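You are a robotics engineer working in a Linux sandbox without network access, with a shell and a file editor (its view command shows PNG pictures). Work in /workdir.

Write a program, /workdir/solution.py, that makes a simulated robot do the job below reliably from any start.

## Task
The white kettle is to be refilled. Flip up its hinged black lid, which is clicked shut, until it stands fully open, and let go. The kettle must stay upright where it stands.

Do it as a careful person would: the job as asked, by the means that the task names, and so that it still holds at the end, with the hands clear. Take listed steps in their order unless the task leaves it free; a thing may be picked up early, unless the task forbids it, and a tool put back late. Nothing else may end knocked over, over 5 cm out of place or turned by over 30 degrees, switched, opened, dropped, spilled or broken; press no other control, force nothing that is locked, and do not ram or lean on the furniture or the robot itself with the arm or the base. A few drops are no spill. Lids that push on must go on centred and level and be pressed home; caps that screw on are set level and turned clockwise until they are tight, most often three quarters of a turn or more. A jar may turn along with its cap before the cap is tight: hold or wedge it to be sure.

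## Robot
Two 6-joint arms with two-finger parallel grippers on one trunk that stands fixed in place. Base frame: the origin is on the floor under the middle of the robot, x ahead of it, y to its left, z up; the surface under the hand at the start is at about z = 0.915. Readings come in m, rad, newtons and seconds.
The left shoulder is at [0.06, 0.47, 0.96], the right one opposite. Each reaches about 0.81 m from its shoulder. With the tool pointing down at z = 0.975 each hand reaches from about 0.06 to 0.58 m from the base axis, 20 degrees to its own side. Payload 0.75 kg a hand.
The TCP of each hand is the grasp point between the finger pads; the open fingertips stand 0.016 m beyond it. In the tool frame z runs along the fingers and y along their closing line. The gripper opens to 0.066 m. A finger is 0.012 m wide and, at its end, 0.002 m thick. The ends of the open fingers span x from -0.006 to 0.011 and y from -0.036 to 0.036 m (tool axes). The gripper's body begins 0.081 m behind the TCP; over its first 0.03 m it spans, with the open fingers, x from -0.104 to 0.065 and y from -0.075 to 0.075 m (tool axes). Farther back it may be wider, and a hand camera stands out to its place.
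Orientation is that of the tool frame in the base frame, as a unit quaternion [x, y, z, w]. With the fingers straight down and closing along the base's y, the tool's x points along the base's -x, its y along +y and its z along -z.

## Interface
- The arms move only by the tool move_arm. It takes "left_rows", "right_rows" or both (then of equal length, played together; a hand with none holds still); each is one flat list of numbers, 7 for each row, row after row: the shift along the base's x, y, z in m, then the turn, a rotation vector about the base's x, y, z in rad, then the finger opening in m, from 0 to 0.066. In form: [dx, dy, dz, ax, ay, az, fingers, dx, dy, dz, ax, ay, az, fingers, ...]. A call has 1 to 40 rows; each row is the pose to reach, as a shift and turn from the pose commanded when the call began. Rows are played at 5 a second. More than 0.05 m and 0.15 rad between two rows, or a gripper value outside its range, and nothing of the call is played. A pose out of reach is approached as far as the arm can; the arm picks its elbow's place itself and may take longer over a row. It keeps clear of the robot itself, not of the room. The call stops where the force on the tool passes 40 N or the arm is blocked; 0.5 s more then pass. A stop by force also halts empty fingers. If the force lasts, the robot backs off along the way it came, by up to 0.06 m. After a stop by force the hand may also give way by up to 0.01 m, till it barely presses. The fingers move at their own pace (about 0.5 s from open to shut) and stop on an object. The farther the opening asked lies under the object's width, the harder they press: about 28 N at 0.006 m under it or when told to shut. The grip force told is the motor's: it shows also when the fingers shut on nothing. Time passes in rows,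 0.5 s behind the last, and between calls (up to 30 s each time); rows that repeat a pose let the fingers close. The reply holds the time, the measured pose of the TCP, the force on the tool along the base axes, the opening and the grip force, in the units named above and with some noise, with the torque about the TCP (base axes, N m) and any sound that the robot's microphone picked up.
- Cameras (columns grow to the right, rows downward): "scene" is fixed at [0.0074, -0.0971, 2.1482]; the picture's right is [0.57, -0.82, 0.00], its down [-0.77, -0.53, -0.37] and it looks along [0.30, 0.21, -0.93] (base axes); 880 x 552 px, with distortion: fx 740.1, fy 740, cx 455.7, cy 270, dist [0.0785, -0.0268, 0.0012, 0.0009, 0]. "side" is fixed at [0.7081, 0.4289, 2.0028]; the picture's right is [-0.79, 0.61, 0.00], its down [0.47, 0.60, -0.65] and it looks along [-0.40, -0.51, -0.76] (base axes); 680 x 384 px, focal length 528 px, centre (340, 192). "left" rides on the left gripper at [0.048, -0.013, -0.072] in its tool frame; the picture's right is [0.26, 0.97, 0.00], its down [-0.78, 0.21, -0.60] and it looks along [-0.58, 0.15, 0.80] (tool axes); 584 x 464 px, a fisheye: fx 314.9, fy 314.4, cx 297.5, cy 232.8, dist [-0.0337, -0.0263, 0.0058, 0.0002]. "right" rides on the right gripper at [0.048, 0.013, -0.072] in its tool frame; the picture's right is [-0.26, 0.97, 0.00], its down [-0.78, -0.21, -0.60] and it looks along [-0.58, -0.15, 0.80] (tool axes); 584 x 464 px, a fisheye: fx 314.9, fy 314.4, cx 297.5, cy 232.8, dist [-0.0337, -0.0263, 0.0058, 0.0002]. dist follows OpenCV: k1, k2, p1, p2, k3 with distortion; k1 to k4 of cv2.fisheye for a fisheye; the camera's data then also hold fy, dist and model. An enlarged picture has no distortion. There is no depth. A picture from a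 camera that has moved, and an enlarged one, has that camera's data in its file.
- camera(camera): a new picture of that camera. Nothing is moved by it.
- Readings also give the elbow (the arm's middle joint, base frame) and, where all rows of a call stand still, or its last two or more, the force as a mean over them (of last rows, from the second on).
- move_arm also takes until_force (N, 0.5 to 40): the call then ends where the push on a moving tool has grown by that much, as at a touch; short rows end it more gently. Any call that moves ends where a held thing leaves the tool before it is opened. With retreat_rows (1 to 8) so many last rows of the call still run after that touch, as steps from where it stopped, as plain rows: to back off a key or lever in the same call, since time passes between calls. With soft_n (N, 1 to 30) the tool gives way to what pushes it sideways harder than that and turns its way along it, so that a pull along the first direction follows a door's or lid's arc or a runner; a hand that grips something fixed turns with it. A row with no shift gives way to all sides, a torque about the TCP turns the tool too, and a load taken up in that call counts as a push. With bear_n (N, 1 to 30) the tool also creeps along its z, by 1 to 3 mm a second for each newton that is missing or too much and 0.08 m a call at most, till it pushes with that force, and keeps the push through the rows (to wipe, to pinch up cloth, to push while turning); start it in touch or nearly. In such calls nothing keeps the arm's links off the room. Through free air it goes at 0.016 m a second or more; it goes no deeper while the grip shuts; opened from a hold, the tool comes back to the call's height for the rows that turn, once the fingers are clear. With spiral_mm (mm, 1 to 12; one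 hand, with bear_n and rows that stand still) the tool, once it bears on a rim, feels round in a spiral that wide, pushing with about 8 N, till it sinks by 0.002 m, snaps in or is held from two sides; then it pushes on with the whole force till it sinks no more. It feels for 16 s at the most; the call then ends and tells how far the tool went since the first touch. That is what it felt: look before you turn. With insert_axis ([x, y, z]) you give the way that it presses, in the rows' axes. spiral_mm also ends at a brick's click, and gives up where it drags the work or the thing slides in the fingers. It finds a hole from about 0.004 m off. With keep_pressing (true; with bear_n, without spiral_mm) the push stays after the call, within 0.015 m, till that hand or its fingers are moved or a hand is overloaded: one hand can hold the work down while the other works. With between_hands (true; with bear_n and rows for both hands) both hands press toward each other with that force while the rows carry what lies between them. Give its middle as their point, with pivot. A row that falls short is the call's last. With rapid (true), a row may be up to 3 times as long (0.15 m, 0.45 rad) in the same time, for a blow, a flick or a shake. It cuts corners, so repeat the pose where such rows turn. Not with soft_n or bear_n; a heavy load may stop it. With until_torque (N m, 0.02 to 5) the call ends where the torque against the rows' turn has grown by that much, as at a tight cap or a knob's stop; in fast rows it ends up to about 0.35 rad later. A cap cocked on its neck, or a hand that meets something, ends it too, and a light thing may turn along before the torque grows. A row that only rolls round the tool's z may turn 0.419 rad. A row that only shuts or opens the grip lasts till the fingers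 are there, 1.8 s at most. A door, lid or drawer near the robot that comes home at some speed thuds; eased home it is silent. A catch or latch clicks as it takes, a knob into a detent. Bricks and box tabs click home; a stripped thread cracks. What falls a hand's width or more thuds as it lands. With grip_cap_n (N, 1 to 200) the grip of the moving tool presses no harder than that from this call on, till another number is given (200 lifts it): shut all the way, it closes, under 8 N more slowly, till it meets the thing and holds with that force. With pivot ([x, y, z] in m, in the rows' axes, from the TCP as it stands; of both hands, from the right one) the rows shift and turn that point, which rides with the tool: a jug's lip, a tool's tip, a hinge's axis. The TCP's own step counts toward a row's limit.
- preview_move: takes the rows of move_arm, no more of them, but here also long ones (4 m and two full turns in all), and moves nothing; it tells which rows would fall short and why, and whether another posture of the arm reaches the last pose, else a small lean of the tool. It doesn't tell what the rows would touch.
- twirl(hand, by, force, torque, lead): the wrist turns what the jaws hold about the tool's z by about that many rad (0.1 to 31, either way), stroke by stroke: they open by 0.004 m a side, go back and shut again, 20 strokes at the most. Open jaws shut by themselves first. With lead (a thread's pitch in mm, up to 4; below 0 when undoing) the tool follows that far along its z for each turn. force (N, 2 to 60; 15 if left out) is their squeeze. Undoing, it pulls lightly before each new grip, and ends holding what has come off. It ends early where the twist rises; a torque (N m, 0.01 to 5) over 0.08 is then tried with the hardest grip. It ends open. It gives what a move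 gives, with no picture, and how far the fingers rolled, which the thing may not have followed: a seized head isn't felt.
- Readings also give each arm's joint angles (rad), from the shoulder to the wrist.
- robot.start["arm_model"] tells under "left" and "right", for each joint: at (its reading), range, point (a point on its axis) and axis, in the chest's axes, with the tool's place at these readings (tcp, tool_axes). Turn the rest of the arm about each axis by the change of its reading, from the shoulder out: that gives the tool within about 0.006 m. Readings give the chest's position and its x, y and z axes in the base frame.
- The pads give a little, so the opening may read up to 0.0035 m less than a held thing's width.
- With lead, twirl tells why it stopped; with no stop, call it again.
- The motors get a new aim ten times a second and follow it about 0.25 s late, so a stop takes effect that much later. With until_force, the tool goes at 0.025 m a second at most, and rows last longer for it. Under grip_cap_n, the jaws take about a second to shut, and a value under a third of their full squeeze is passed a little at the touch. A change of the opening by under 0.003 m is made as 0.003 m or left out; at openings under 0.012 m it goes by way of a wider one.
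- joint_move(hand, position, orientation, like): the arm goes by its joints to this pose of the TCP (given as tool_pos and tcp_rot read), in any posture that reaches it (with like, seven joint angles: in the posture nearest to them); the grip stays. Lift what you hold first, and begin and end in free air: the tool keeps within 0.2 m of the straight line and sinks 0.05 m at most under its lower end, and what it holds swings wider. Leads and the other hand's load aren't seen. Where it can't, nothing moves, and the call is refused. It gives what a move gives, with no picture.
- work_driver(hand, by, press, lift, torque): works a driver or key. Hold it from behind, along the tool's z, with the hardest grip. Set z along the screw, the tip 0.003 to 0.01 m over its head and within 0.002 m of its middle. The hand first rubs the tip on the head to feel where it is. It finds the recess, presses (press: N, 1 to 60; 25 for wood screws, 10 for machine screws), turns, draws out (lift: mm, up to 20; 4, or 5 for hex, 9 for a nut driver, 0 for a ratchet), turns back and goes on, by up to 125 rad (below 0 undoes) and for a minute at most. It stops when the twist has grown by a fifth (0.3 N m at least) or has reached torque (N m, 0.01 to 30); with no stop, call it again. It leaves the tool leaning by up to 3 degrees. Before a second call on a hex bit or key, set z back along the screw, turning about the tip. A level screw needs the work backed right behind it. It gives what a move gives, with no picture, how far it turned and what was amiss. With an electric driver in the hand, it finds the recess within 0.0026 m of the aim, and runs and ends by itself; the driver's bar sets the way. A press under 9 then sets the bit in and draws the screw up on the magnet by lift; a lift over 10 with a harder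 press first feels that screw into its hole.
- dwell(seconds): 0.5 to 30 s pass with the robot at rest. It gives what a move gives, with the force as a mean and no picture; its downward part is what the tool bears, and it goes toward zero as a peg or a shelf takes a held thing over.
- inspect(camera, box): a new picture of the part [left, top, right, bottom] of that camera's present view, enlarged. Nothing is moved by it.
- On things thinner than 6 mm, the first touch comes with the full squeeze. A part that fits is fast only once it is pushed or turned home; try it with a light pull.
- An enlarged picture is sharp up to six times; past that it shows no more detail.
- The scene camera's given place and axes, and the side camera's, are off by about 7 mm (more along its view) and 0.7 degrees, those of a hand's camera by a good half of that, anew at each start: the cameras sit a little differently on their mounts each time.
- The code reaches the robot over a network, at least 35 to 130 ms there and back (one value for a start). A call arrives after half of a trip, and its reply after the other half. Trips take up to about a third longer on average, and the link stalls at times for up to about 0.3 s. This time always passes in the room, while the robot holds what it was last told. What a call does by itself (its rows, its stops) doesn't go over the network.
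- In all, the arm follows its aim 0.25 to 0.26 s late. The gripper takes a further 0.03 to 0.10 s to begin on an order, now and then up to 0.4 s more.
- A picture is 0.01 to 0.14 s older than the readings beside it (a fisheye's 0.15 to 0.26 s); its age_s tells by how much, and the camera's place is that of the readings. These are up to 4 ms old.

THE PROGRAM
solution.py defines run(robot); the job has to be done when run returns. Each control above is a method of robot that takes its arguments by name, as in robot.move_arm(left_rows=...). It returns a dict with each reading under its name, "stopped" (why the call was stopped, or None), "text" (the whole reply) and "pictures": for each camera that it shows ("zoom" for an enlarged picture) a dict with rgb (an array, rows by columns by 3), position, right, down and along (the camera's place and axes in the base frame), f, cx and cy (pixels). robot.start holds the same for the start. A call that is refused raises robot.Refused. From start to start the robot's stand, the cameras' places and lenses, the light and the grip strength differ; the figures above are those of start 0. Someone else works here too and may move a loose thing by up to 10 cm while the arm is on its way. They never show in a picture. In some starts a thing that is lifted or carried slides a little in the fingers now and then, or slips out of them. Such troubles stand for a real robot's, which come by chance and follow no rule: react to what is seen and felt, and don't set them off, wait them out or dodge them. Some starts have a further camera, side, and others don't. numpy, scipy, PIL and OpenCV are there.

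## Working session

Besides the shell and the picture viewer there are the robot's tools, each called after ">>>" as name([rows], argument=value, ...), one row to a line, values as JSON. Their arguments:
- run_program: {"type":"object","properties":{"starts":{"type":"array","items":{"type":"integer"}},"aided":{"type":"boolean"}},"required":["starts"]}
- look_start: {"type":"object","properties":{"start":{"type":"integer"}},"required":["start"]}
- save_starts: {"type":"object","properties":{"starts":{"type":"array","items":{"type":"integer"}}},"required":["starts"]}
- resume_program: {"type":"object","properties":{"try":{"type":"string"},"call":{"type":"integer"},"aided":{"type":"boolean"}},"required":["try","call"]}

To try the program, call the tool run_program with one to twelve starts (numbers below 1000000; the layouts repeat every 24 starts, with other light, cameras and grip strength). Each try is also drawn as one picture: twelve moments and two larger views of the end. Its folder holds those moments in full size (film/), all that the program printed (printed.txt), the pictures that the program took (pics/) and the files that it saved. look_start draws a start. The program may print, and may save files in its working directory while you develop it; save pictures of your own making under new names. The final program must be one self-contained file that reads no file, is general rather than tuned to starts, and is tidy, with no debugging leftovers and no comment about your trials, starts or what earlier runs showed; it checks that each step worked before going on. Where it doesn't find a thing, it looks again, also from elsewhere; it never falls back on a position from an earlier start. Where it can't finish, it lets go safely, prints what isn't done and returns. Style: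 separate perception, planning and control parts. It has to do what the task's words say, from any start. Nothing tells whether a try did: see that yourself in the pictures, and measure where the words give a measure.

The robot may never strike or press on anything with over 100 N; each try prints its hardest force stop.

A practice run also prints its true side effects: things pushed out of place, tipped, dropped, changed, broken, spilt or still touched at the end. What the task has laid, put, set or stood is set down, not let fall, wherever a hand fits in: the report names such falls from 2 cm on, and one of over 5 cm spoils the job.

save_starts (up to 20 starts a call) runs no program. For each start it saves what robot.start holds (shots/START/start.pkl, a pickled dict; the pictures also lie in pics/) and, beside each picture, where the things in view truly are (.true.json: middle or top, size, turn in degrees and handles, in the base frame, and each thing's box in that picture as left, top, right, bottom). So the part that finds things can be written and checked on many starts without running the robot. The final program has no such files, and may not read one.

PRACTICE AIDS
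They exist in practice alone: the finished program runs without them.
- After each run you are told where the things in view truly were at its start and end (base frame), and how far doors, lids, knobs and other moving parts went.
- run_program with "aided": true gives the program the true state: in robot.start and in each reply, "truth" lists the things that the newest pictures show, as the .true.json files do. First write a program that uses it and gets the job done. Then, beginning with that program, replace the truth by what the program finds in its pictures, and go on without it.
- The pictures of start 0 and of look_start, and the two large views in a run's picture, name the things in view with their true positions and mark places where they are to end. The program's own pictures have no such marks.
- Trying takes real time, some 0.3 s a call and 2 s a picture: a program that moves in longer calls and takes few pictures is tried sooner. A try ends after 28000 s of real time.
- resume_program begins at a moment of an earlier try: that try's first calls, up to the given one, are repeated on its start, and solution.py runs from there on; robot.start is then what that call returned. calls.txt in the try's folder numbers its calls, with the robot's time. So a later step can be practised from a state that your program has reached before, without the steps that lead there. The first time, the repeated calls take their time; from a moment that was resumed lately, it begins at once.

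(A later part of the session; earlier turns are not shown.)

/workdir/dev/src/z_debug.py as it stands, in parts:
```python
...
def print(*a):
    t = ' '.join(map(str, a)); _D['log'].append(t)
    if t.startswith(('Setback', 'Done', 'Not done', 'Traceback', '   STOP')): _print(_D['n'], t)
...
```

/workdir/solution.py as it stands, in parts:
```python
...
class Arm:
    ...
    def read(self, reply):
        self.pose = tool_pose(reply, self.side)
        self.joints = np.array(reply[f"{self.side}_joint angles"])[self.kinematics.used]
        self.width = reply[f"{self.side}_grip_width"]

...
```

View /workdir/runs/040_start74/film.png

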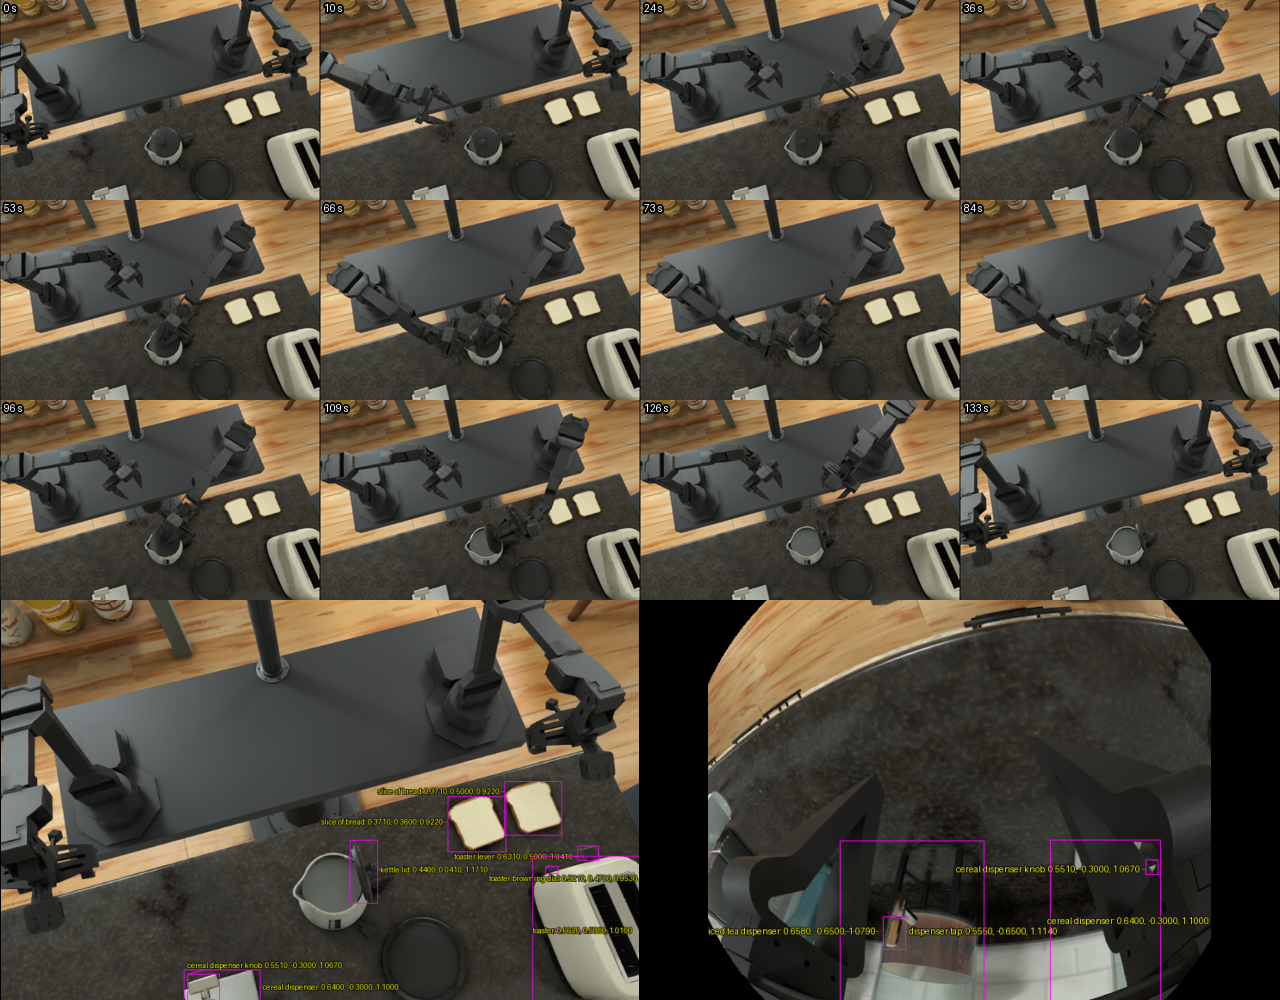

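>>> run_program(starts=[100003,250118,333337,421950,500021,617288,702464,777779,838861,901234,950047,999983])

```text
start 100003: the program ran to its end; ended at 135 s after 72 calls; force stops 0; side effects: none; picture: runs/041_start100003/film.png
truly, at the start (base frame, m): kettle lid middle [0.439, -0.017, 1.114], turned to -0.0 degrees (shut 0.0, open 82.0); slice of bread middle [0.371, 0.5, 0.922]; slice of bread middle [0.371, 0.36, 0.922]; toaster browning dial middle [0.521, 0.47, 0.953], turned to 100.0 degrees (shut 0.0, open 250.0); toaster cancel button middle [0.525, 0.53, 0.953], slid to -0.0 (shut 0.0, open 0.002); dispenser tap middle [0.555, -0.65, 1.114], turned to 0.0 degrees (shut 0.0, open 50.0); cereal dispenser knob middle [0.551, -0.3, 1.067], turned to -0.0 degrees (shut 0.0, open 360.0); toaster lever middle [0.631, 0.5, 1.041], slid to -0.0 (shut 0.0, open 0.076); toaster middle [0.662, 0.5, 1.01], turned -90.0 degrees; cereal dispenser middle [0.64, -0.3, 1.1], turned -90.0 degrees; iced tea dispenser middle [0.658, -0.65, 1.079], turned -90.0 degrees; dispenser lid middle [0.68, -0.65, 1.258], turned 90.0 degrees
truly, at the end (base frame, m): kettle lid middle [0.44, 0.036, 1.171], turned to 81.9 degrees (shut 0.0, open 82.0); slice of bread middle [0.371, 0.5, 0.922]; slice of bread middle [0.371, 0.36, 0.922]; toaster cancel button middle [0.525, 0.53, 0.953], slid to -0.0 (shut 0.0, open 0.002); dispenser tap middle [0.555, -0.65, 1.114], turned to 0.0 degrees (shut 0.0, open 50.0); cereal dispenser knob middle [0.551, -0.3, 1.067], turned to -0.0 degrees (shut 0.0, open 360.0); toaster lever middle [0.631, 0.5, 1.041], slid to -0.0 (shut 0.0, open 0.076); toaster middle [0.662, 0.5, 1.01], turned -90.0 degrees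; cereal dispenser middle [0.64, -0.3, 1.1], turned -90.0 degrees; iced tea dispenser middle [0.658, -0.65, 1.079], turned -90.0 degrees; dispenser lid middle [0.68, -0.65, 1.258], turned 90.0 degrees
truly, parts that move: kettle lid turns from 0 (shut) to 82 (open) degrees: -0 at the start, -0 to 82 on the way, 81.9 at the end; toaster browning dial turns from 0 (shut) to 250 (open) degrees: 100 at the start, 100 to 100 on the way, 100 at the end; toaster cancel button slides from 0 (shut) to 2 (open) mm: -0 at the start, -0 to -0 on the way, -0 at the end; dispenser tap turns from 0 (shut) to 50 (open) degrees: 0 at the start, 0 to 0 on the way, 0 at the end; cereal dispenser knob turns from 0 (shut) to 360 (open) degrees: -0 at the start, -0 to -0 on the way, -0 at the end; toaster lever slides from 0 (shut) to 76 (open) mm: -0 at the start, -0 to -0 on the way, -0 at the end; kettle switch turns from 0 (shut) to 14 (open) degrees: -0 at the start, -0 to -0 on the way, 0 at the end
Done: the lid stands fully open, the kettle is upright and the hands are clear.

start 250118: the program ran to its end; ended at 133 s after 73 calls; force stops 0; side effects: none; picture: runs/041_start250118/film.png
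truly, at the start (base frame, m): kettle lid middle [0.439, -0.017, 1.114], turned to -0.0 degrees (shut 0.0, open 82.0); slice of bread middle [0.371, 0.5, 0.922]; slice of bread middle [0.371, 0.36, 0.922]; toaster browning dial middle [0.521, 0.47, 0.953], turned to 100.0 degrees (shut 0.0, open 250.0); toaster cancel button middle [0.525, 0.53, 0.953], slid to -0.0 (shut 0.0, open 0.002); dispenser tap middle [0.555, -0.65, 1.114], turned to 0.0 degrees (shut 0.0, open 50.0); cereal dispenser knob middle [0.551, -0.3, 1.067], turned to -0.0 degrees (shut 0.0, open 360.0); toaster lever middle [0.631, 0.5, 1.041], slid to -0.0 (shut 0.0, open 0.076); toaster middle [0.662, 0.5, 1.01], turned -90.0 degrees; cereal dispenser middle [0.64, -0.3, 1.1], turned -90.0 degrees; iced tea dispenser middle [0.658, -0.65, 1.079], turned -90.0 degrees; dispenser lid middle [0.68, -0.65, 1.258], turned 90.0 degrees
truly, at the end (base frame, m): kettle lid middle [0.438, 0.036, 1.171], turned to 82.0 degrees (shut 0.0, open 82.0); slice of bread middle [0.371, 0.5, 0.922]; slice of bread middle [0.371, 0.36, 0.922]; toaster browning dial middle [0.521, 0.47, 0.953], turned to 100.0 degrees (shut 0.0, open 250.0); toaster cancel button middle [0.525, 0.53, 0.953], slid to -0.0 (shut 0.0, open 0.002); dispenser tap middle [0.555, -0.65, 1.114], turned to 0.0 degrees (shut 0.0, open 50.0); cereal dispenser knob middle [0.551, -0.3, 1.067], turned to -0.0 degrees (shut 0.0, open 360.0); toaster lever middle [0.631, 0.5, 1.041], slid to -0.0 (shut 0.0, open 0.076); toaster middle [0.662, 0.5, 1.01], turned -90.0 degrees; cereal dispenser middle [0.64, -0.3, 1.1], turned -90.0 degrees; iced tea dispenser middle [0.658, -0.65, 1.079], turned -90.0 degrees; dispenser lid middle [0.68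, -0.65, 1.258], turned 90.0 degrees
truly, parts that move: kettle lid turns from 0 (shut) to 82 (open) degrees: -0 at the start, -0 to 82 on the way, 82 at the end; toaster browning dial turns from 0 (shut) to 250 (open) degrees: 100 at the start, 100 to 100 on the way, 100 at the end; toaster cancel button slides from 0 (shut) to 2 (open) mm: -0 at the start, -0 to -0 on the way, -0 at the end; dispenser tap turns from 0 (shut) to 50 (open) degrees: 0 at the start, 0 to 0 on the way, 0 at the end; cereal dispenser knob turns from 0 (shut) to 360 (open) degrees: -0 at the start, -0 to -0 on the way, -0 at the end; toaster lever slides from 0 (shut) to 76 (open) mm: -0 at the start, -0 to -0 on the way, -0 at the end; kettle switch turns from 0 (shut) to 14 (open) degrees: -0 at the start, -0 to -0 on the way, 0 at the end
Done: the lid stands fully open, the kettle is upright and the hands are clear.

start 333337: the program ran to its end; ended at 138 s after 73 calls; force stops 0; side effects: none; picture: runs/041_start333337/film.png
truly, at the start (base frame, m): kettle lid middle [0.439, 0.033, 1.114], turned to -0.0 degrees (shut 0.0, open 82.0); slice of bread middle [0.371, 0.41, 0.922]; slice of bread middle [0.371, 0.55, 0.922]; dispenser tap middle [0.555, -0.6, 1.114], turned to 0.0 degrees (shut 0.0, open 50.0); toaster browning dial middle [0.521, 0.52, 0.953], turned to 100.0 degrees (shut 0.0, open 250.0); toaster cancel button middle [0.525, 0.58, 0.953], slid to -0.0 (shut 0.0, open 0.002); cereal dispenser knob middle [0.551, -0.25, 1.067], turned to -0.0 degrees (shut 0.0, open 360.0); toaster lever middle [0.631, 0.55, 1.041], slid to -0.0 (shut 0.0, open 0.076); toaster middle [0.662, 0.55, 1.01], turned -90.0 degrees; iced tea dispenser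 middle [0.658, -0.6, 1.079], turned -90.0 degrees; dispenser lid middle [0.68, -0.6, 1.258], turned 90.0 degrees; cereal dispenser middle [0.64, -0.25, 1.1], turned -90.0 degrees
truly, at the end (base frame, m): kettle lid middle [0.439, 0.086, 1.171], turned to 82.0 degrees (shut 0.0, open 82.0); slice of bread middle [0.371, 0.41, 0.922]; slice of bread middle [0.371, 0.55, 0.922]; dispenser tap middle [0.555, -0.6, 1.114], turned to 0.0 degrees (shut 0.0, open 50.0); toaster browning dial middle [0.521, 0.52, 0.953], turned to 100.0 degrees (shut 0.0, open 250.0); cereal dispenser knob middle [0.551, -0.25, 1.067], turned to -0.0 degrees (shut 0.0, open 360.0); toaster lever middle [0.631, 0.55, 1.041], slid to -0.0 (shut 0.0, open 0.076); toaster middle [0.662, 0.55, 1.01], turned -90.0 degrees; iced tea dispenser middle [0.658, -0.6, 1.079], turned -90.0 degrees; dispenser lid middle [0.68, -0.6, 1.258], turned 90.0 degrees; cereal dispenser middle [0.64, -0.25, 1.1], turned -90.0 degrees
truly, parts that move: kettle lid turns from 0 (shut) to 82 (open) degrees: -0 at the start, -0 to 82 on the way, 82 at the end; dispenser tap turns from 0 (shut) to 50 (open) degrees: 0 at the start, 0 to 0 on the way, 0 at the end; toaster browning dial turns from 0 (shut) to 250 (open) degrees: 100 at the start, 100 to 100 on the way, 100 at the end; toaster cancel button slides from 0 (shut) to 2 (open) mm: -0 at the start, -0 to -0 on the way, -0 at the end; cereal dispenser knob turns from 0 (shut) to 360 (open) degrees: -0 at the start, -0 to -0 on the way, -0 at the end; toaster lever slides from 0 (shut) to 76 (open) mm: -0 at the start, -0 to -0 on the way, -0 at the end; kettle switch turns from 0 (shut) to 14 (open) degrees: -0 at the start, -0 to -0 on the way, 0 at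 the end
Done: the lid stands fully open, the kettle is upright and the hands are clear.

start 421950: the program ran to its end; ended at 139 s after 79 calls; force stops 0; side effects: none; picture: runs/041_start421950/film.png
truly, at the start (base frame, m): kettle lid middle [0.439, -0.067, 1.114], turned to -0.0 degrees (shut 0.0, open 82.0); slice of bread middle [0.371, 0.45, 0.922]; slice of bread middle [0.371, 0.31, 0.922]; cereal dispenser knob middle [0.551, -0.35, 1.067], turned to -0.0 degrees (shut 0.0, open 360.0); toaster cancel button middle [0.525, 0.48, 0.953], slid to -0.0 (shut 0.0, open 0.002); toaster browning dial middle [0.521, 0.42, 0.953], turned to 100.0 degrees (shut 0.0, open 250.0); dispenser tap middle [0.555, -0.7, 1.114], turned to 0.0 degrees (shut 0.0, open 50.0); toaster lever middle [0.631, 0.45, 1.041], slid to -0.0 (shut 0.0, open 0.076); cereal dispenser middle [0.64, -0.35, 1.1], turned -90.0 degrees; toaster middle [0.662, 0.45, 1.01], turned -90.0 degrees; iced tea dispenser middle [0.658, -0.7, 1.079], turned -90.0 degrees; breakfast drawers top drawer middle [0.491, -0.451, 0.754], slid to 0.0 (shut 0.0, open 0.42)
truly, at the end (base frame, m): kettle lid middle [0.44, -0.012, 1.171], turned to 81.8 degrees (shut 0.0, open 82.0); slice of bread middle [0.371, 0.45, 0.922]; cereal dispenser knob middle [0.551, -0.35, 1.067], turned to -0.0 degrees (shut 0.0, open 360.0); slice of bread middle [0.371, 0.31, 0.922]; toaster cancel button middle [0.525, 0.48, 0.953], slid to -0.0 (shut 0.0, open 0.002); toaster browning dial middle [0.521, 0.42, 0.953], turned to 100.0 degrees (shut 0.0, open 250.0); dispenser tap middle [0.555, -0.7, 1.114], turned to 0.0 degrees (shut 0.0, open 50.0); toaster lever middle [0.631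, 0.45, 1.041], slid to -0.0 (shut 0.0, open 0.076); cereal dispenser middle [0.64, -0.35, 1.1], turned -90.0 degrees; toaster middle [0.662, 0.45, 1.01], turned -90.0 degrees; iced tea dispenser middle [0.658, -0.7, 1.079], turned -90.0 degrees
truly, parts that move: kettle lid turns from 0 (shut) to 82 (open) degrees: -0 at the start, -0 to 82 on the way, 81.8 at the end; cereal dispenser knob turns from 0 (shut) to 360 (open) degrees: -0 at the start, -0 to -0 on the way, -0 at the end; toaster cancel button slides from 0 (shut) to 2 (open) mm: -0 at the start, -0 to -0 on the way, -0 at the end; toaster browning dial turns from 0 (shut) to 250 (open) degrees: 100 at the start, 100 to 100 on the way, 100 at the end; dispenser tap turns from 0 (shut) to 50 (open) degrees: 0 at the start, 0 to 0 on the way, 0 at the end; toaster lever slides from 0 (shut) to 76 (open) mm: -0 at the start, -0 to -0 on the way, -0 at the end; breakfast drawers top drawer slides from 0 (shut) to 420 (open) mm: 0 at the start, 0 to 0 on the way, 0 at the end; kettle switch turns from 0 (shut) to 14 (open) degrees: -0 at the start, -0 to -0 on the way, 0 at the end
Done: the lid stands fully open, the kettle is upright and the hands are clear.

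start 500021: the program ran to its end; ended at 138 s after 77 calls; force stops 0; side effects: none; picture: runs/041_start500021/film.png
truly, at the start (base frame, m): kettle lid middle [0.439, -0.017, 1.114], turned to -0.0 degrees (shut 0.0, open 82.0); slice of bread middle [0.371, 0.5, 0.922]; slice of bread middle [0.371, 0.36, 0.922]; toaster browning dial middle [0.521, 0.47, 0.953], turned to 100.0 degrees (shut 0.0, open 250.0); toaster cancel button middle [0.525, 0.53, 0.953], slid to -0.0 (shut 0.0, open 0.002); dispenser tap middle [0.555, -0.65, 1.114], turned to 0.0 degrees (shut 0.0, open 50.0); cereal dispenser knob middle [0.551, -0.3, 1.067], turned to -0.0 degrees (shut 0.0, open 360.0); toaster lever middle [0.631, 0.5, 1.041], slid to -0.0 (shut 0.0, open 0.076); toaster middle [0.662, 0.5, 1.01], turned -90.0 degrees; cereal dispenser middle [0.64, -0.3, 1.1], turned -90.0 degrees; iced tea dispenser middle [0.658, -0.65, 1.079], turned -90.0 degrees
truly, at the end (base frame, m): kettle lid middle [0.438, 0.036, 1.171], turned to 82.0 degrees (shut 0.0, open 82.0); slice of bread middle [0.371, 0.5, 0.922]; slice of bread middle [0.371, 0.36, 0.922]; toaster browning dial middle [0.521, 0.47, 0.953], turned to 100.0 degrees (shut 0.0, open 250.0); toaster cancel button middle [0.525, 0.53, 0.953], slid to -0.0 (shut 0.0, open 0.002); dispenser tap middle [0.555, -0.65, 1.114], turned to 0.0 degrees (shut 0.0, open 50.0); cereal dispenser knob middle [0.551, -0.3, 1.067], turned to -0.0 degrees (shut 0.0, open 360.0); toaster lever middle [0.631, 0.5, 1.041], slid to -0.0 (shut 0.0, open 0.076); toaster middle [0.662, 0.5, 1.01], turned -90.0 degrees; cereal dispenser middle [0.64, -0.3, 1.1], turned -90.0 degrees; iced tea dispenser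 middle [0.658, -0.65, 1.079], turned -90.0 degrees
truly, parts that move: kettle lid turns from 0 (shut) to 82 (open) degrees: -0 at the start, -0 to 82 on the way, 82 at the end; toaster browning dial turns from 0 (shut) to 250 (open) degrees: 100 at the start, 100 to 100 on the way, 100 at the end; toaster cancel button slides from 0 (shut) to 2 (open) mm: -0 at the start, -0 to -0 on the way, -0 at the end; dispenser tap turns from 0 (shut) to 50 (open) degrees: 0 at the start, 0 to 0 on the way, 0 at the end; cereal dispenser knob turns from 0 (shut) to 360 (open) degrees: -0 at the start, -0 to -0 on the way, -0 at the end; toaster lever slides from 0 (shut) to 76 (open) mm: -0 at the start, -0 to -0 on the way, -0 at the end; kettle switch turns from 0 (shut) to 14 (open) degrees: -0 at the start, -0 to -0 on the way, 0 at the end; snack cupboard drawer slides from 0 (shut) to 420 (open) mm: 0 at the start, 0 to 0 on the way, 0 at the end
Done: the lid stands fully open, the kettle is upright and the hands are clear.

start 617288: the program ran to its end; ended at 137 s after 71 calls; force stops 0; side effects: none; picture: runs/041_start617288/film.png
truly, at the start (base frame, m): kettle lid middle [0.439, -0.017, 1.114], turned to -0.0 degrees (shut 0.0, open 82.0); slice of bread middle [0.371, 0.5, 0.922]; slice of bread middle [0.371, 0.36, 0.922]; toaster browning dial middle [0.521, 0.47, 0.953], turned to 100.0 degrees (shut 0.0, open 250.0); toaster cancel button middle [0.525, 0.53, 0.953], slid to -0.0 (shut 0.0, open 0.002); dispenser tap middle [0.555, -0.65, 1.114], turned to 0.0 degrees (shut 0.0, open 50.0); cereal dispenser knob middle [0.551, -0.3, 1.067], turned to -0.0 degrees (shut 0.0, open 360.0); toaster lever middle [0.631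, 0.5, 1.041], slid to -0.0 (shut 0.0, open 0.076); toaster middle [0.662, 0.5, 1.01], turned -90.0 degrees; cereal dispenser middle [0.64, -0.3, 1.1], turned -90.0 degrees; iced tea dispenser middle [0.658, -0.65, 1.079], turned -90.0 degrees; dispenser lid middle [0.68, -0.65, 1.258], turned 90.0 degrees
truly, at the end (base frame, m): kettle lid middle [0.44, 0.038, 1.171], turned to 82.0 degrees (shut 0.0, open 82.0); slice of bread middle [0.371, 0.5, 0.922]; slice of bread middle [0.371, 0.36, 0.922]; toaster browning dial middle [0.521, 0.47, 0.953], turned to 100.0 degrees (shut 0.0, open 250.0); toaster cancel button middle [0.525, 0.53, 0.953], slid to -0.0 (shut 0.0, open 0.002); dispenser tap middle [0.555, -0.65, 1.114], turned to 0.0 degrees (shut 0.0, open 50.0); cereal dispenser knob middle [0.551, -0.3, 1.067], turned to -0.0 degrees (shut 0.0, open 360.0); toaster lever middle [0.631, 0.5, 1.041], slid to -0.0 (shut 0.0, open 0.076); toaster middle [0.662, 0.5, 1.01], turned -90.0 degrees; cereal dispenser middle [0.64, -0.3, 1.1], turned -90.0 degrees; iced tea dispenser middle [0.658, -0.65, 1.079], turned -90.0 degrees; dispenser lid middle [0.68, -0.65, 1.258], turned 90.0 degrees
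truly, parts that move: kettle lid turns from 0 (shut) to 82 (open) degrees: -0 at the start, -0 to 82 on the way, 82 at the end; toaster browning dial turns from 0 (shut) to 250 (open) degrees: 100 at the start, 100 to 100 on the way, 100 at the end; toaster cancel button slides from 0 (shut) to 2 (open) mm: -0 at the start, -0 to -0 on the way, -0 at the end; dispenser tap turns from 0 (shut) to 50 (open) degrees: 0 at the start, 0 to 0 on the way, 0 at the end; cereal dispenser knob turns from 0 (shut) to 360 (open) degrees: -0 at the start, -0 to -0 on the way, -0 at the end; toaster lever slides from 0 (shut) to 76 (open) mm: -0 at the start, -0 to -0 on the way, -0 at the end; kettle switch turns from 0 (shut) to 14 (open) degrees: -0 at the start, -0 to -0 on the way, 0 at the end
Done: the lid stands fully open, the kettle is upright and the hands are clear.

start 702464: the program ran to its end; ended at 146 s after 76 calls; force stops 0; side effects: none; picture: runs/041_start702464/film.png
truly, at the start (base frame, m): kettle lid middle [0.439, -0.017, 1.114], turned to -0.0 degrees (shut 0.0, open 82.0); slice of bread middle [0.371, 0.5, 0.922]; slice of bread middle [0.371, 0.36, 0.922]; toaster browning dial middle [0.521, 0.47, 0.953], turned to 100.0 degrees (shut 0.0, open 250.0); toaster cancel button middle [0.525, 0.53, 0.953], slid to -0.0 (shut 0.0, open 0.002); dispenser tap middle [0.555, -0.65, 1.114], turned to 0.0 degrees (shut 0.0, open 50.0); cereal dispenser knob middle [0.551, -0.3, 1.067], turned to -0.0 degrees (shut 0.0, open 360.0); toaster lever middle [0.631, 0.5, 1.041], slid to -0.0 (shut 0.0, open 0.076); toaster middle [0.662, 0.5, 1.01], turned -90.0 degrees; cereal dispenser middle [0.64, -0.3, 1.1], turned -90.0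 degrees; iced tea dispenser middle [0.658, -0.65, 1.079], turned -90.0 degrees; dispenser lid middle [0.68, -0.65, 1.258], turned 90.0 degrees
truly, at the end (base frame, m): kettle lid middle [0.44, 0.035, 1.171], turned to 81.8 degrees (shut 0.0, open 82.0); slice of bread middle [0.371, 0.5, 0.922]; slice of bread middle [0.371, 0.36, 0.922]; toaster browning dial middle [0.521, 0.47, 0.953], turned to 100.0 degrees (shut 0.0, open 250.0); toaster cancel button middle [0.525, 0.53, 0.953], slid to -0.0 (shut 0.0, open 0.002); dispenser tap middle [0.555, -0.65, 1.114], turned to 0.0 degrees (shut 0.0, open 50.0); cereal dispenser knob middle [0.551, -0.3, 1.067], turned to -0.0 degrees (shut 0.0, open 360.0); toaster lever middle [0.631, 0.5, 1.041], slid to -0.0 (shut 0.0, open 0.076); toaster middle [0.662, 0.5, 1.01], turned -90.0 degrees; cereal dispenser middle [0.64, -0.3, 1.1], turned -90.0 degrees; iced tea dispenser middle [0.658, -0.65, 1.079], turned -90.0 degrees; dispenser lid middle [0.68, -0.65, 1.258], turned 90.0 degrees
truly, parts that move: kettle lid turns from 0 (shut) to 82 (open) degrees: -0 at the start, -0 to 82 on the way, 81.8 at the end; toaster browning dial turns from 0 (shut) to 250 (open) degrees: 100 at the start, 100 to 100 on the way, 100 at the end; toaster cancel button slides from 0 (shut) to 2 (open) mm: -0 at the start, -0 to -0 on the way, -0 at the end; dispenser tap turns from 0 (shut) to 50 (open) degrees: 0 at the start, 0 to 0 on the way, 0 at the end; cereal dispenser knob turns from 0 (shut) to 360 (open) degrees: -0 at the start, -0 to -0 on the way, -0 at the end; toaster lever slides from 0 (shut) to 76 (open) mm: -0 at the start, -0 to -0 on the way, -0 at the end; kettle switch turns from 0 (shut) to 14 (open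) degrees: -0 at the start, -0 to -0 on the way, 0 at the end; snack cupboard drawer slides from 0 (shut) to 420 (open) mm: 0 at the start, 0 to 0 on the way, 0 at the end
Done: the lid stands fully open, the kettle is upright and the hands are clear.

start 777779: the program ran to its end; ended at 140 s after 76 calls; force stops 0; side effects: none; picture: runs/041_start777779/film.png
truly, at the start (base frame, m): kettle lid middle [0.439, -0.017, 1.114], turned to -0.0 degrees (shut 0.0, open 82.0); slice of bread middle [0.371, 0.5, 0.922]; slice of bread middle [0.371, 0.36, 0.922]; toaster browning dial middle [0.521, 0.47, 0.953], turned to 100.0 degrees (shut 0.0, open 250.0); toaster cancel button middle [0.525, 0.53, 0.953], slid to -0.0 (shut 0.0, open 0.002); dispenser tap middle [0.555, -0.65, 1.114], turned to 0.0 degrees (shut 0.0, open 50.0); cereal dispenser knob middle [0.551, -0.3, 1.067], turned to -0.0 degrees (shut 0.0, open 360.0); toaster lever middle [0.631, 0.5, 1.041], slid to -0.0 (shut 0.0, open 0.076); toaster middle [0.662, 0.5, 1.01], turned -90.0 degrees; cereal dispenser middle [0.64, -0.3, 1.1], turned -90.0 degrees; iced tea dispenser middle [0.658, -0.65, 1.079], turned -90.0 degrees; dispenser lid middle [0.68, -0.65, 1.258], turned 90.0 degrees
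truly, at the end (base frame, m): kettle lid middle [0.438, 0.037, 1.171], turned to 82.0 degrees (shut 0.0, open 82.0); slice of bread middle [0.371, 0.5, 0.922]; slice of bread middle [0.371, 0.36, 0.922]; toaster browning dial middle [0.521, 0.47, 0.953], turned to 100.0 degrees (shut 0.0, open 250.0); toaster cancel button middle [0.525, 0.53, 0.953], slid to -0.0 (shut 0.0, open 0.002); dispenser tap middle [0.555, -0.65, 1.114], turned to 0.0 degrees (shut 0.0, open 50.0); cereal dispenser knob middle [0.551, -0.3, 1.067], turned to -0.0 degrees (shut 0.0, open 360.0); toaster lever middle [0.631, 0.5, 1.041], slid to -0.0 (shut 0.0, open 0.076); toaster middle [0.662, 0.5, 1.01], turned -90.0 degrees; cereal dispenser middle [0.64, -0.3, 1.1], turned -90.0 degrees; iced tea dispenser middle [0.658, -0.65, 1.079], turned -90.0 degrees; dispenser lid middle [0.68, -0.65, 1.258], turned 90.0 degrees
truly, parts that move: kettle lid turns from 0 (shut) to 82 (open) degrees: -0 at the start, -0 to 82 on the way, 82 at the end; toaster browning dial turns from 0 (shut) to 250 (open) degrees: 100 at the start, 100 to 100 on the way, 100 at the end; toaster cancel button slides from 0 (shut) to 2 (open) mm: -0 at the start, -0 to -0 on the way, -0 at the end; dispenser tap turns from 0 (shut) to 50 (open) degrees: 0 at the start, 0 to 0 on the way, 0 at the end; cereal dispenser knob turns from 0 (shut) to 360 (open) degrees: -0 at the start, -0 to -0 on the way, -0 at the end; toaster lever slides from 0 (shut) to 76 (open) mm: -0 at the start, -0 to -0 on the way, -0 at the end; kettle switch turns from 0 (shut) to 14 (open) degrees: -0 at the start, -0 to -0 on the way, 0 at the end; snack cupboard drawer slides from 0 (shut) to 420 (open) mm: 0 at the start, 0 to 0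 on the way, 0 at the end
Done: the lid stands fully open, the kettle is upright and the hands are clear.

start 838861: the program ran to its end; ended at 136 s after 71 calls; force stops 0; side effects: none; picture: runs/041_start838861/film.png
truly, at the start (base frame, m): kettle lid middle [0.439, -0.017, 1.114], turned to -0.0 degrees (shut 0.0, open 82.0); slice of bread middle [0.371, 0.5, 0.922]; slice of bread middle [0.371, 0.36, 0.922]; toaster browning dial middle [0.521, 0.47, 0.953], turned to 100.0 degrees (shut 0.0, open 250.0); toaster cancel button middle [0.525, 0.53, 0.953], slid to -0.0 (shut 0.0, open 0.002); dispenser tap middle [0.555, -0.65, 1.114], turned to 0.0 degrees (shut 0.0, open 50.0); cereal dispenser knob middle [0.551, -0.3, 1.067], turned to -0.0 degrees (shut 0.0, open 360.0); toaster lever middle [0.631, 0.5, 1.041], slid to -0.0 (shut 0.0, open 0.076); toaster middle [0.662, 0.5, 1.01], turned -90.0 degrees; cereal dispenser middle [0.64, -0.3, 1.1], turned -90.0 degrees; iced tea dispenser middle [0.658, -0.65, 1.079], turned -90.0 degrees; dispenser lid middle [0.68, -0.65, 1.258], turned 90.0 degrees
truly, at the end (base frame, m): kettle lid middle [0.441, 0.036, 1.171], turned to 82.0 degrees (shut 0.0, open 82.0); slice of bread middle [0.371, 0.5, 0.922]; slice of bread middle [0.371, 0.36, 0.922]; toaster browning dial middle [0.521, 0.47, 0.953], turned to 100.0 degrees (shut 0.0, open 250.0); toaster cancel button middle [0.525, 0.53, 0.953], slid to -0.0 (shut 0.0, open 0.002); dispenser tap middle [0.555, -0.65, 1.114], turned to 0.0 degrees (shut 0.0, open 50.0); cereal dispenser knob middle [0.551, -0.3, 1.067], turned to -0.0 degrees (shut 0.0, open 360.0); toaster lever middle [0.631, 0.5, 1.041], slid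 to -0.0 (shut 0.0, open 0.076); toaster middle [0.662, 0.5, 1.01], turned -90.0 degrees; cereal dispenser middle [0.64, -0.3, 1.1], turned -90.0 degrees; iced tea dispenser middle [0.658, -0.65, 1.079], turned -90.0 degrees; dispenser lid middle [0.68, -0.65, 1.258], turned 90.0 degrees
truly, parts that move: kettle lid turns from 0 (shut) to 82 (open) degrees: -0 at the start, -0 to 82 on the way, 82 at the end; toaster browning dial turns from 0 (shut) to 250 (open) degrees: 100 at the start, 100 to 100 on the way, 100 at the end; toaster cancel button slides from 0 (shut) to 2 (open) mm: -0 at the start, -0 to -0 on the way, -0 at the end; dispenser tap turns from 0 (shut) to 50 (open) degrees: 0 at the start, 0 to 0 on the way, 0 at the end; cereal dispenser knob turns from 0 (shut) to 360 (open) degrees: -0 at the start, -0 to -0 on the way, -0 at the end; toaster lever slides from 0 (shut) to 76 (open) mm: -0 at the start, -0 to -0 on the way, -0 at the end; kettle switch turns from 0 (shut) to 14 (open) degrees: -0 at the start, -0 to -0 on the way, 0 at the end
Done: the lid stands fully open, the kettle is upright and the hands are clear.

start 901234: the program ran to its end; ended at 138 s after 75 calls; force stops 0; side effects: none; picture: runs/041_start901234/film.png
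truly, at the start (base frame, m): kettle lid middle [0.439, 0.033, 1.114], turned to -0.0 degrees (shut 0.0, open 82.0); slice of bread middle [0.371, 0.41, 0.922]; slice of bread middle [0.371, 0.55, 0.922]; dispenser tap middle [0.555, -0.6, 1.114], turned to 0.0 degrees (shut 0.0, open 50.0); toaster browning dial middle [0.521, 0.52, 0.953], turned to 100.0 degrees (shut 0.0, open 250.0); toaster cancel button middle [0.525, 0.58, 0.953], slid to -0.0 (shut 0.0, open 0.002); cereal dispenser knob middle [0.551, -0.25, 1.067], turned to -0.0 degrees (shut 0.0, open 360.0); toaster lever middle [0.631, 0.55, 1.041], slid to -0.0 (shut 0.0, open 0.076); iced tea dispenser middle [0.658, -0.6, 1.079], turned -90.0 degrees; toaster middle [0.662, 0.55, 1.01], turned -90.0 degrees; dispenser lid middle [0.68, -0.6, 1.258], turned 90.0 degrees; cereal dispenser middle [0.64, -0.25, 1.1], turned -90.0 degrees
truly, at the end (base frame, m): kettle lid middle [0.44, 0.085, 1.171], turned to 81.8 degrees (shut 0.0, open 82.0); slice of bread middle [0.371, 0.41, 0.922]; slice of bread middle [0.371, 0.55, 0.922]; dispenser tap middle [0.555, -0.6, 1.114], turned to 0.0 degrees (shut 0.0, open 50.0); toaster browning dial middle [0.521, 0.52, 0.953], turned to 100.0 degrees (shut 0.0, open 250.0); toaster cancel button middle [0.525, 0.58, 0.953], slid to -0.0 (shut 0.0, open 0.002); cereal dispenser knob middle [0.551, -0.25, 1.067], turned to -0.0 degrees (shut 0.0, open 360.0); toaster lever middle [0.631, 0.55, 1.041], slid to -0.0 (shut 0.0, open 0.076); toaster middle [0.662, 0.55, 1.01], turned -90.0 degrees; iced tea dispenser middle [0.658, -0.6, 1.079], turned -90.0 degrees; dispenser lid middle [0.68, -0.6, 1.258], turned 90.0 degrees; cereal dispenser middle [0.64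, -0.25, 1.1], turned -90.0 degrees
truly, parts that move: kettle lid turns from 0 (shut) to 82 (open) degrees: -0 at the start, -0 to 81.8 on the way, 81.8 at the end; dispenser tap turns from 0 (shut) to 50 (open) degrees: 0 at the start, 0 to 0 on the way, 0 at the end; toaster browning dial turns from 0 (shut) to 250 (open) degrees: 100 at the start, 100 to 100 on the way, 100 at the end; toaster cancel button slides from 0 (shut) to 2 (open) mm: -0 at the start, -0 to -0 on the way, -0 at the end; cereal dispenser knob turns from 0 (shut) to 360 (open) degrees: -0 at the start, -0 to -0 on the way, -0 at the end; toaster lever slides from 0 (shut) to 76 (open) mm: -0 at the start, -0 to -0 on the way, -0 at the end; kettle switch turns from 0 (shut) to 14 (open) degrees: -0 at the start, -0 to -0 on the way, 0 at the end
Done: the lid stands fully open, the kettle is upright and the hands are clear.

start 950047: the program ran to its end; ended at 133 s after 73 calls; force stops 0; side effects: none; picture: runs/041_start950047/film.png
truly, at the start (base frame, m): kettle lid middle [0.439, 0.033, 1.114], turned to -0.0 degrees (shut 0.0, open 82.0); slice of bread middle [0.371, 0.41, 0.922]; slice of bread middle [0.371, 0.55, 0.922]; dispenser tap middle [0.555, -0.6, 1.114], turned to 0.0 degrees (shut 0.0, open 50.0); toaster browning dial middle [0.521, 0.52, 0.953], turned to 100.0 degrees (shut 0.0, open 250.0); toaster cancel button middle [0.525, 0.58, 0.953], slid to -0.0 (shut 0.0, open 0.002); cereal dispenser knob middle [0.551, -0.25, 1.067], turned to -0.0 degrees (shut 0.0, open 360.0); toaster lever middle [0.631, 0.55, 1.041], slid to -0.0 (shut 0.0, open 0.076); toaster middle [0.662, 0.55, 1.01], turned -90.0 degrees; iced tea dispenser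 middle [0.658, -0.6, 1.079], turned -90.0 degrees; dispenser lid middle [0.68, -0.6, 1.258], turned 90.0 degrees; cereal dispenser middle [0.64, -0.25, 1.1], turned -90.0 degrees
truly, at the end (base frame, m): kettle lid middle [0.441, 0.087, 1.171], turned to 81.8 degrees (shut 0.0, open 82.0); slice of bread middle [0.371, 0.41, 0.922]; slice of bread middle [0.371, 0.55, 0.922]; dispenser tap middle [0.555, -0.6, 1.114], turned to 0.0 degrees (shut 0.0, open 50.0); toaster browning dial middle [0.521, 0.52, 0.953], turned to 100.0 degrees (shut 0.0, open 250.0); toaster cancel button middle [0.525, 0.58, 0.953], slid to -0.0 (shut 0.0, open 0.002); cereal dispenser knob middle [0.551, -0.25, 1.067], turned to -0.0 degrees (shut 0.0, open 360.0); toaster lever middle [0.631, 0.55, 1.041], slid to -0.0 (shut 0.0, open 0.076); toaster middle [0.662, 0.55, 1.01], turned -90.0 degrees; iced tea dispenser middle [0.658, -0.6, 1.079], turned -90.0 degrees; dispenser lid middle [0.68, -0.6, 1.258], turned 90.0 degrees; cereal dispenser middle [0.64, -0.25, 1.1], turned -90.0 degrees
truly, parts that move: kettle lid turns from 0 (shut) to 82 (open) degrees: -0 at the start, -0 to 81.8 on the way, 81.8 at the end; dispenser tap turns from 0 (shut) to 50 (open) degrees: 0 at the start, 0 to 0 on the way, 0 at the end; toaster browning dial turns from 0 (shut) to 250 (open) degrees: 100 at the start, 100 to 100 on the way, 100 at the end; toaster cancel button slides from 0 (shut) to 2 (open) mm: -0 at the start, -0 to -0 on the way, -0 at the end; cereal dispenser knob turns from 0 (shut) to 360 (open) degrees: -0 at the start, -0 to -0 on the way, -0 at the end; toaster lever slides from 0 (shut) to 76 (open) mm: -0 at the start, -0 to -0 on the way, -0 at the end; kettle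 switch turns from 0 (shut) to 14 (open) degrees: -0 at the start, -0 to -0 on the way, -0 at the end
Done: the lid stands fully open, the kettle is upright and the hands are clear.

start 999983: the program ran to its end; ended at 132 s after 70 calls; force stops 0; side effects: none; picture: runs/041_start999983/film.png
truly, at the start (base frame, m): kettle lid middle [0.439, -0.017, 1.114], turned to -0.0 degrees (shut 0.0, open 82.0); slice of bread middle [0.371, 0.5, 0.922]; slice of bread middle [0.371, 0.36, 0.922]; toaster browning dial middle [0.521, 0.47, 0.953], turned to 100.0 degrees (shut 0.0, open 250.0); toaster cancel button middle [0.525, 0.53, 0.953], slid to -0.0 (shut 0.0, open 0.002); dispenser tap middle [0.555, -0.65, 1.114], turned to 0.0 degrees (shut 0.0, open 50.0); cereal dispenser knob middle [0.551, -0.3, 1.067], turned to -0.0 degrees (shut 0.0, open 360.0); toaster lever middle [0.631, 0.5, 1.041], slid to -0.0 (shut 0.0, open 0.076); toaster middle [0.662, 0.5, 1.01], turned -90.0 degrees; cereal dispenser middle [0.64, -0.3, 1.1], turned -90.0 degrees; iced tea dispenser middle [0.658, -0.65, 1.079], turned -90.0 degrees; dispenser lid middle [0.68, -0.65, 1.258], turned 90.0 degrees
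truly, at the end (base frame, m): kettle lid middle [0.442, 0.038, 1.171], turned to 82.0 degrees (shut 0.0, open 82.0); slice of bread middle [0.371, 0.5, 0.922]; slice of bread middle [0.371, 0.36, 0.922]; toaster browning dial middle [0.521, 0.47, 0.953], turned to 100.0 degrees (shut 0.0, open 250.0); toaster cancel button middle [0.525, 0.53, 0.953], slid to -0.0 (shut 0.0, open 0.002); dispenser tap middle [0.555, -0.65, 1.114], turned to 0.0 degrees (shut 0.0, open 50.0); cereal dispenser knob middle [0.551, -0.3, 1.067], turned to -0.0 degrees (shut 0.0, open 360.0); toaster lever middle [0.631, 0.5, 1.041], slid to -0.0 (shut 0.0, open 0.076); toaster middle [0.662, 0.5, 1.01], turned -90.0 degrees; cereal dispenser middle [0.64, -0.3, 1.1], turned -90.0 degrees; iced tea dispenser middle [0.658, -0.65, 1.079], turned -90.0 degrees; dispenser lid middle [0.68, -0.65, 1.258], turned 90.0 degrees
truly, parts that move: kettle lid turns from 0 (shut) to 82 (open) degrees: -0 at the start, -0 to 82 on the way, 82 at the end; toaster browning dial turns from 0 (shut) to 250 (open) degrees: 100 at the start, 100 to 100 on the way, 100 at the end; toaster cancel button slides from 0 (shut) to 2 (open) mm: -0 at the start, -0 to -0 on the way, -0 at the end; dispenser tap turns from 0 (shut) to 50 (open) degrees: 0 at the start, 0 to 0 on the way, 0 at the end; cereal dispenser knob turns from 0 (shut) to 360 (open) degrees: -0 at the start, -0 to -0 on the way, -0 at the end; toaster lever slides from 0 (shut) to 76 (open) mm: -0 at the start, -0 to -0 on the way, -0 at the end; kettle switch turns from 0 (shut) to 14 (open) degrees: -0 at the start, -0 to -0 on the way, 0 at the end
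Done: the lid stands fully open, the kettle is upright and the hands are clear.
```

```bash
cd /workdir; md5sum solution.py; python3 -c "import ast;ast.parse(open('solution.py').read());print('parses')"; cat runs/040_start*/printed.txt runs/041_start*/printed.txt | sort | uniq -c; ls -d runs/040_start* runs/041_start* | wc -l; grep -nE "truth|pickle|imwrite|\bopen\(|debug|TODO" solution.py || echo "no debug or file access"
```

```text
298d2624db26d84cad31fa462ec2f897  solution.py
parses
     24 Done: the lid stands fully open, the kettle is upright and the hands are clear.
24
no debug or file access
```

View /workdir/runs/041_start999983/film.png

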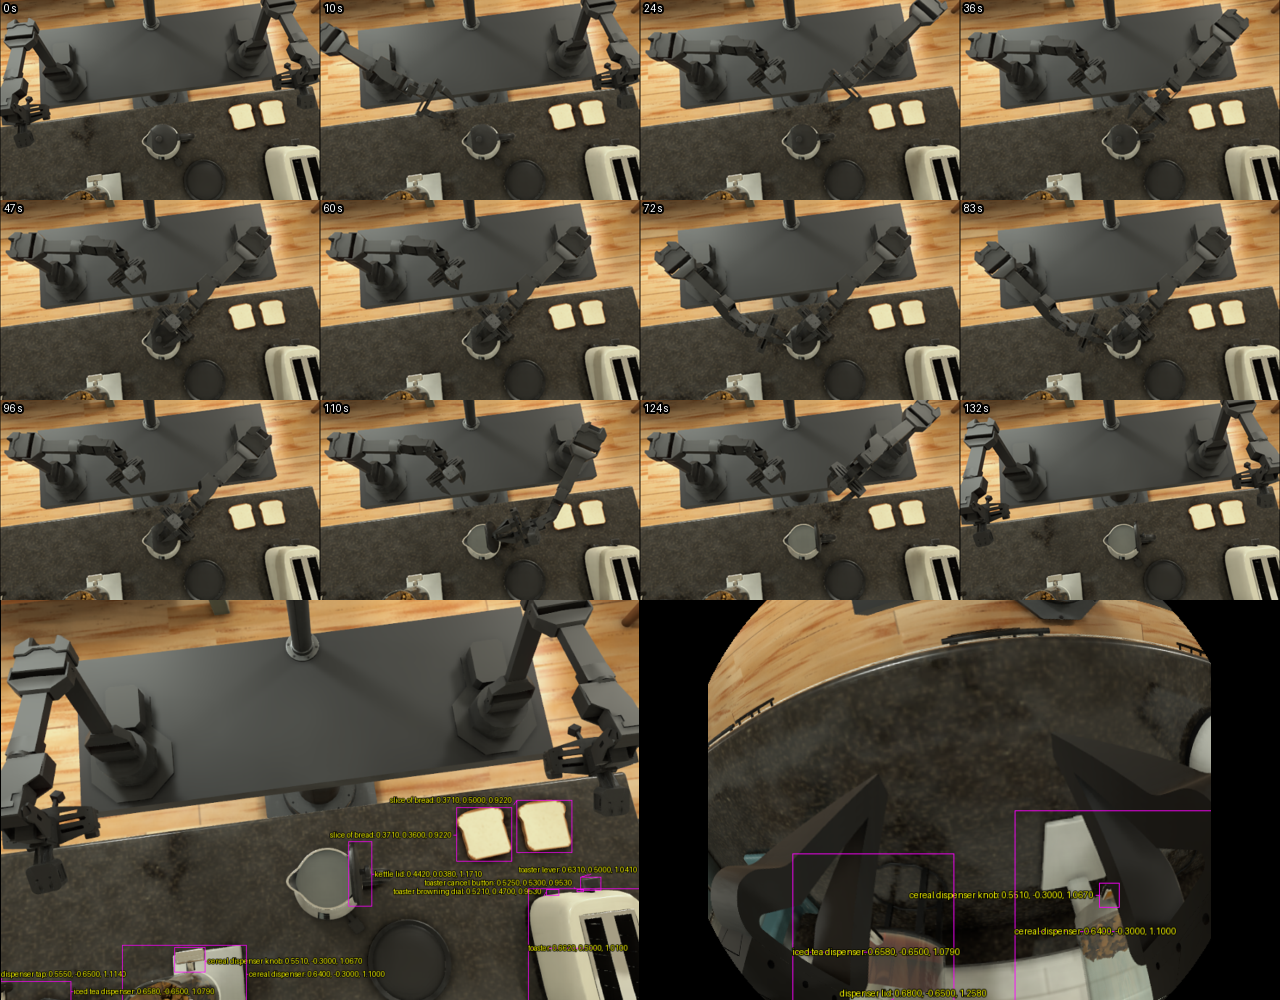

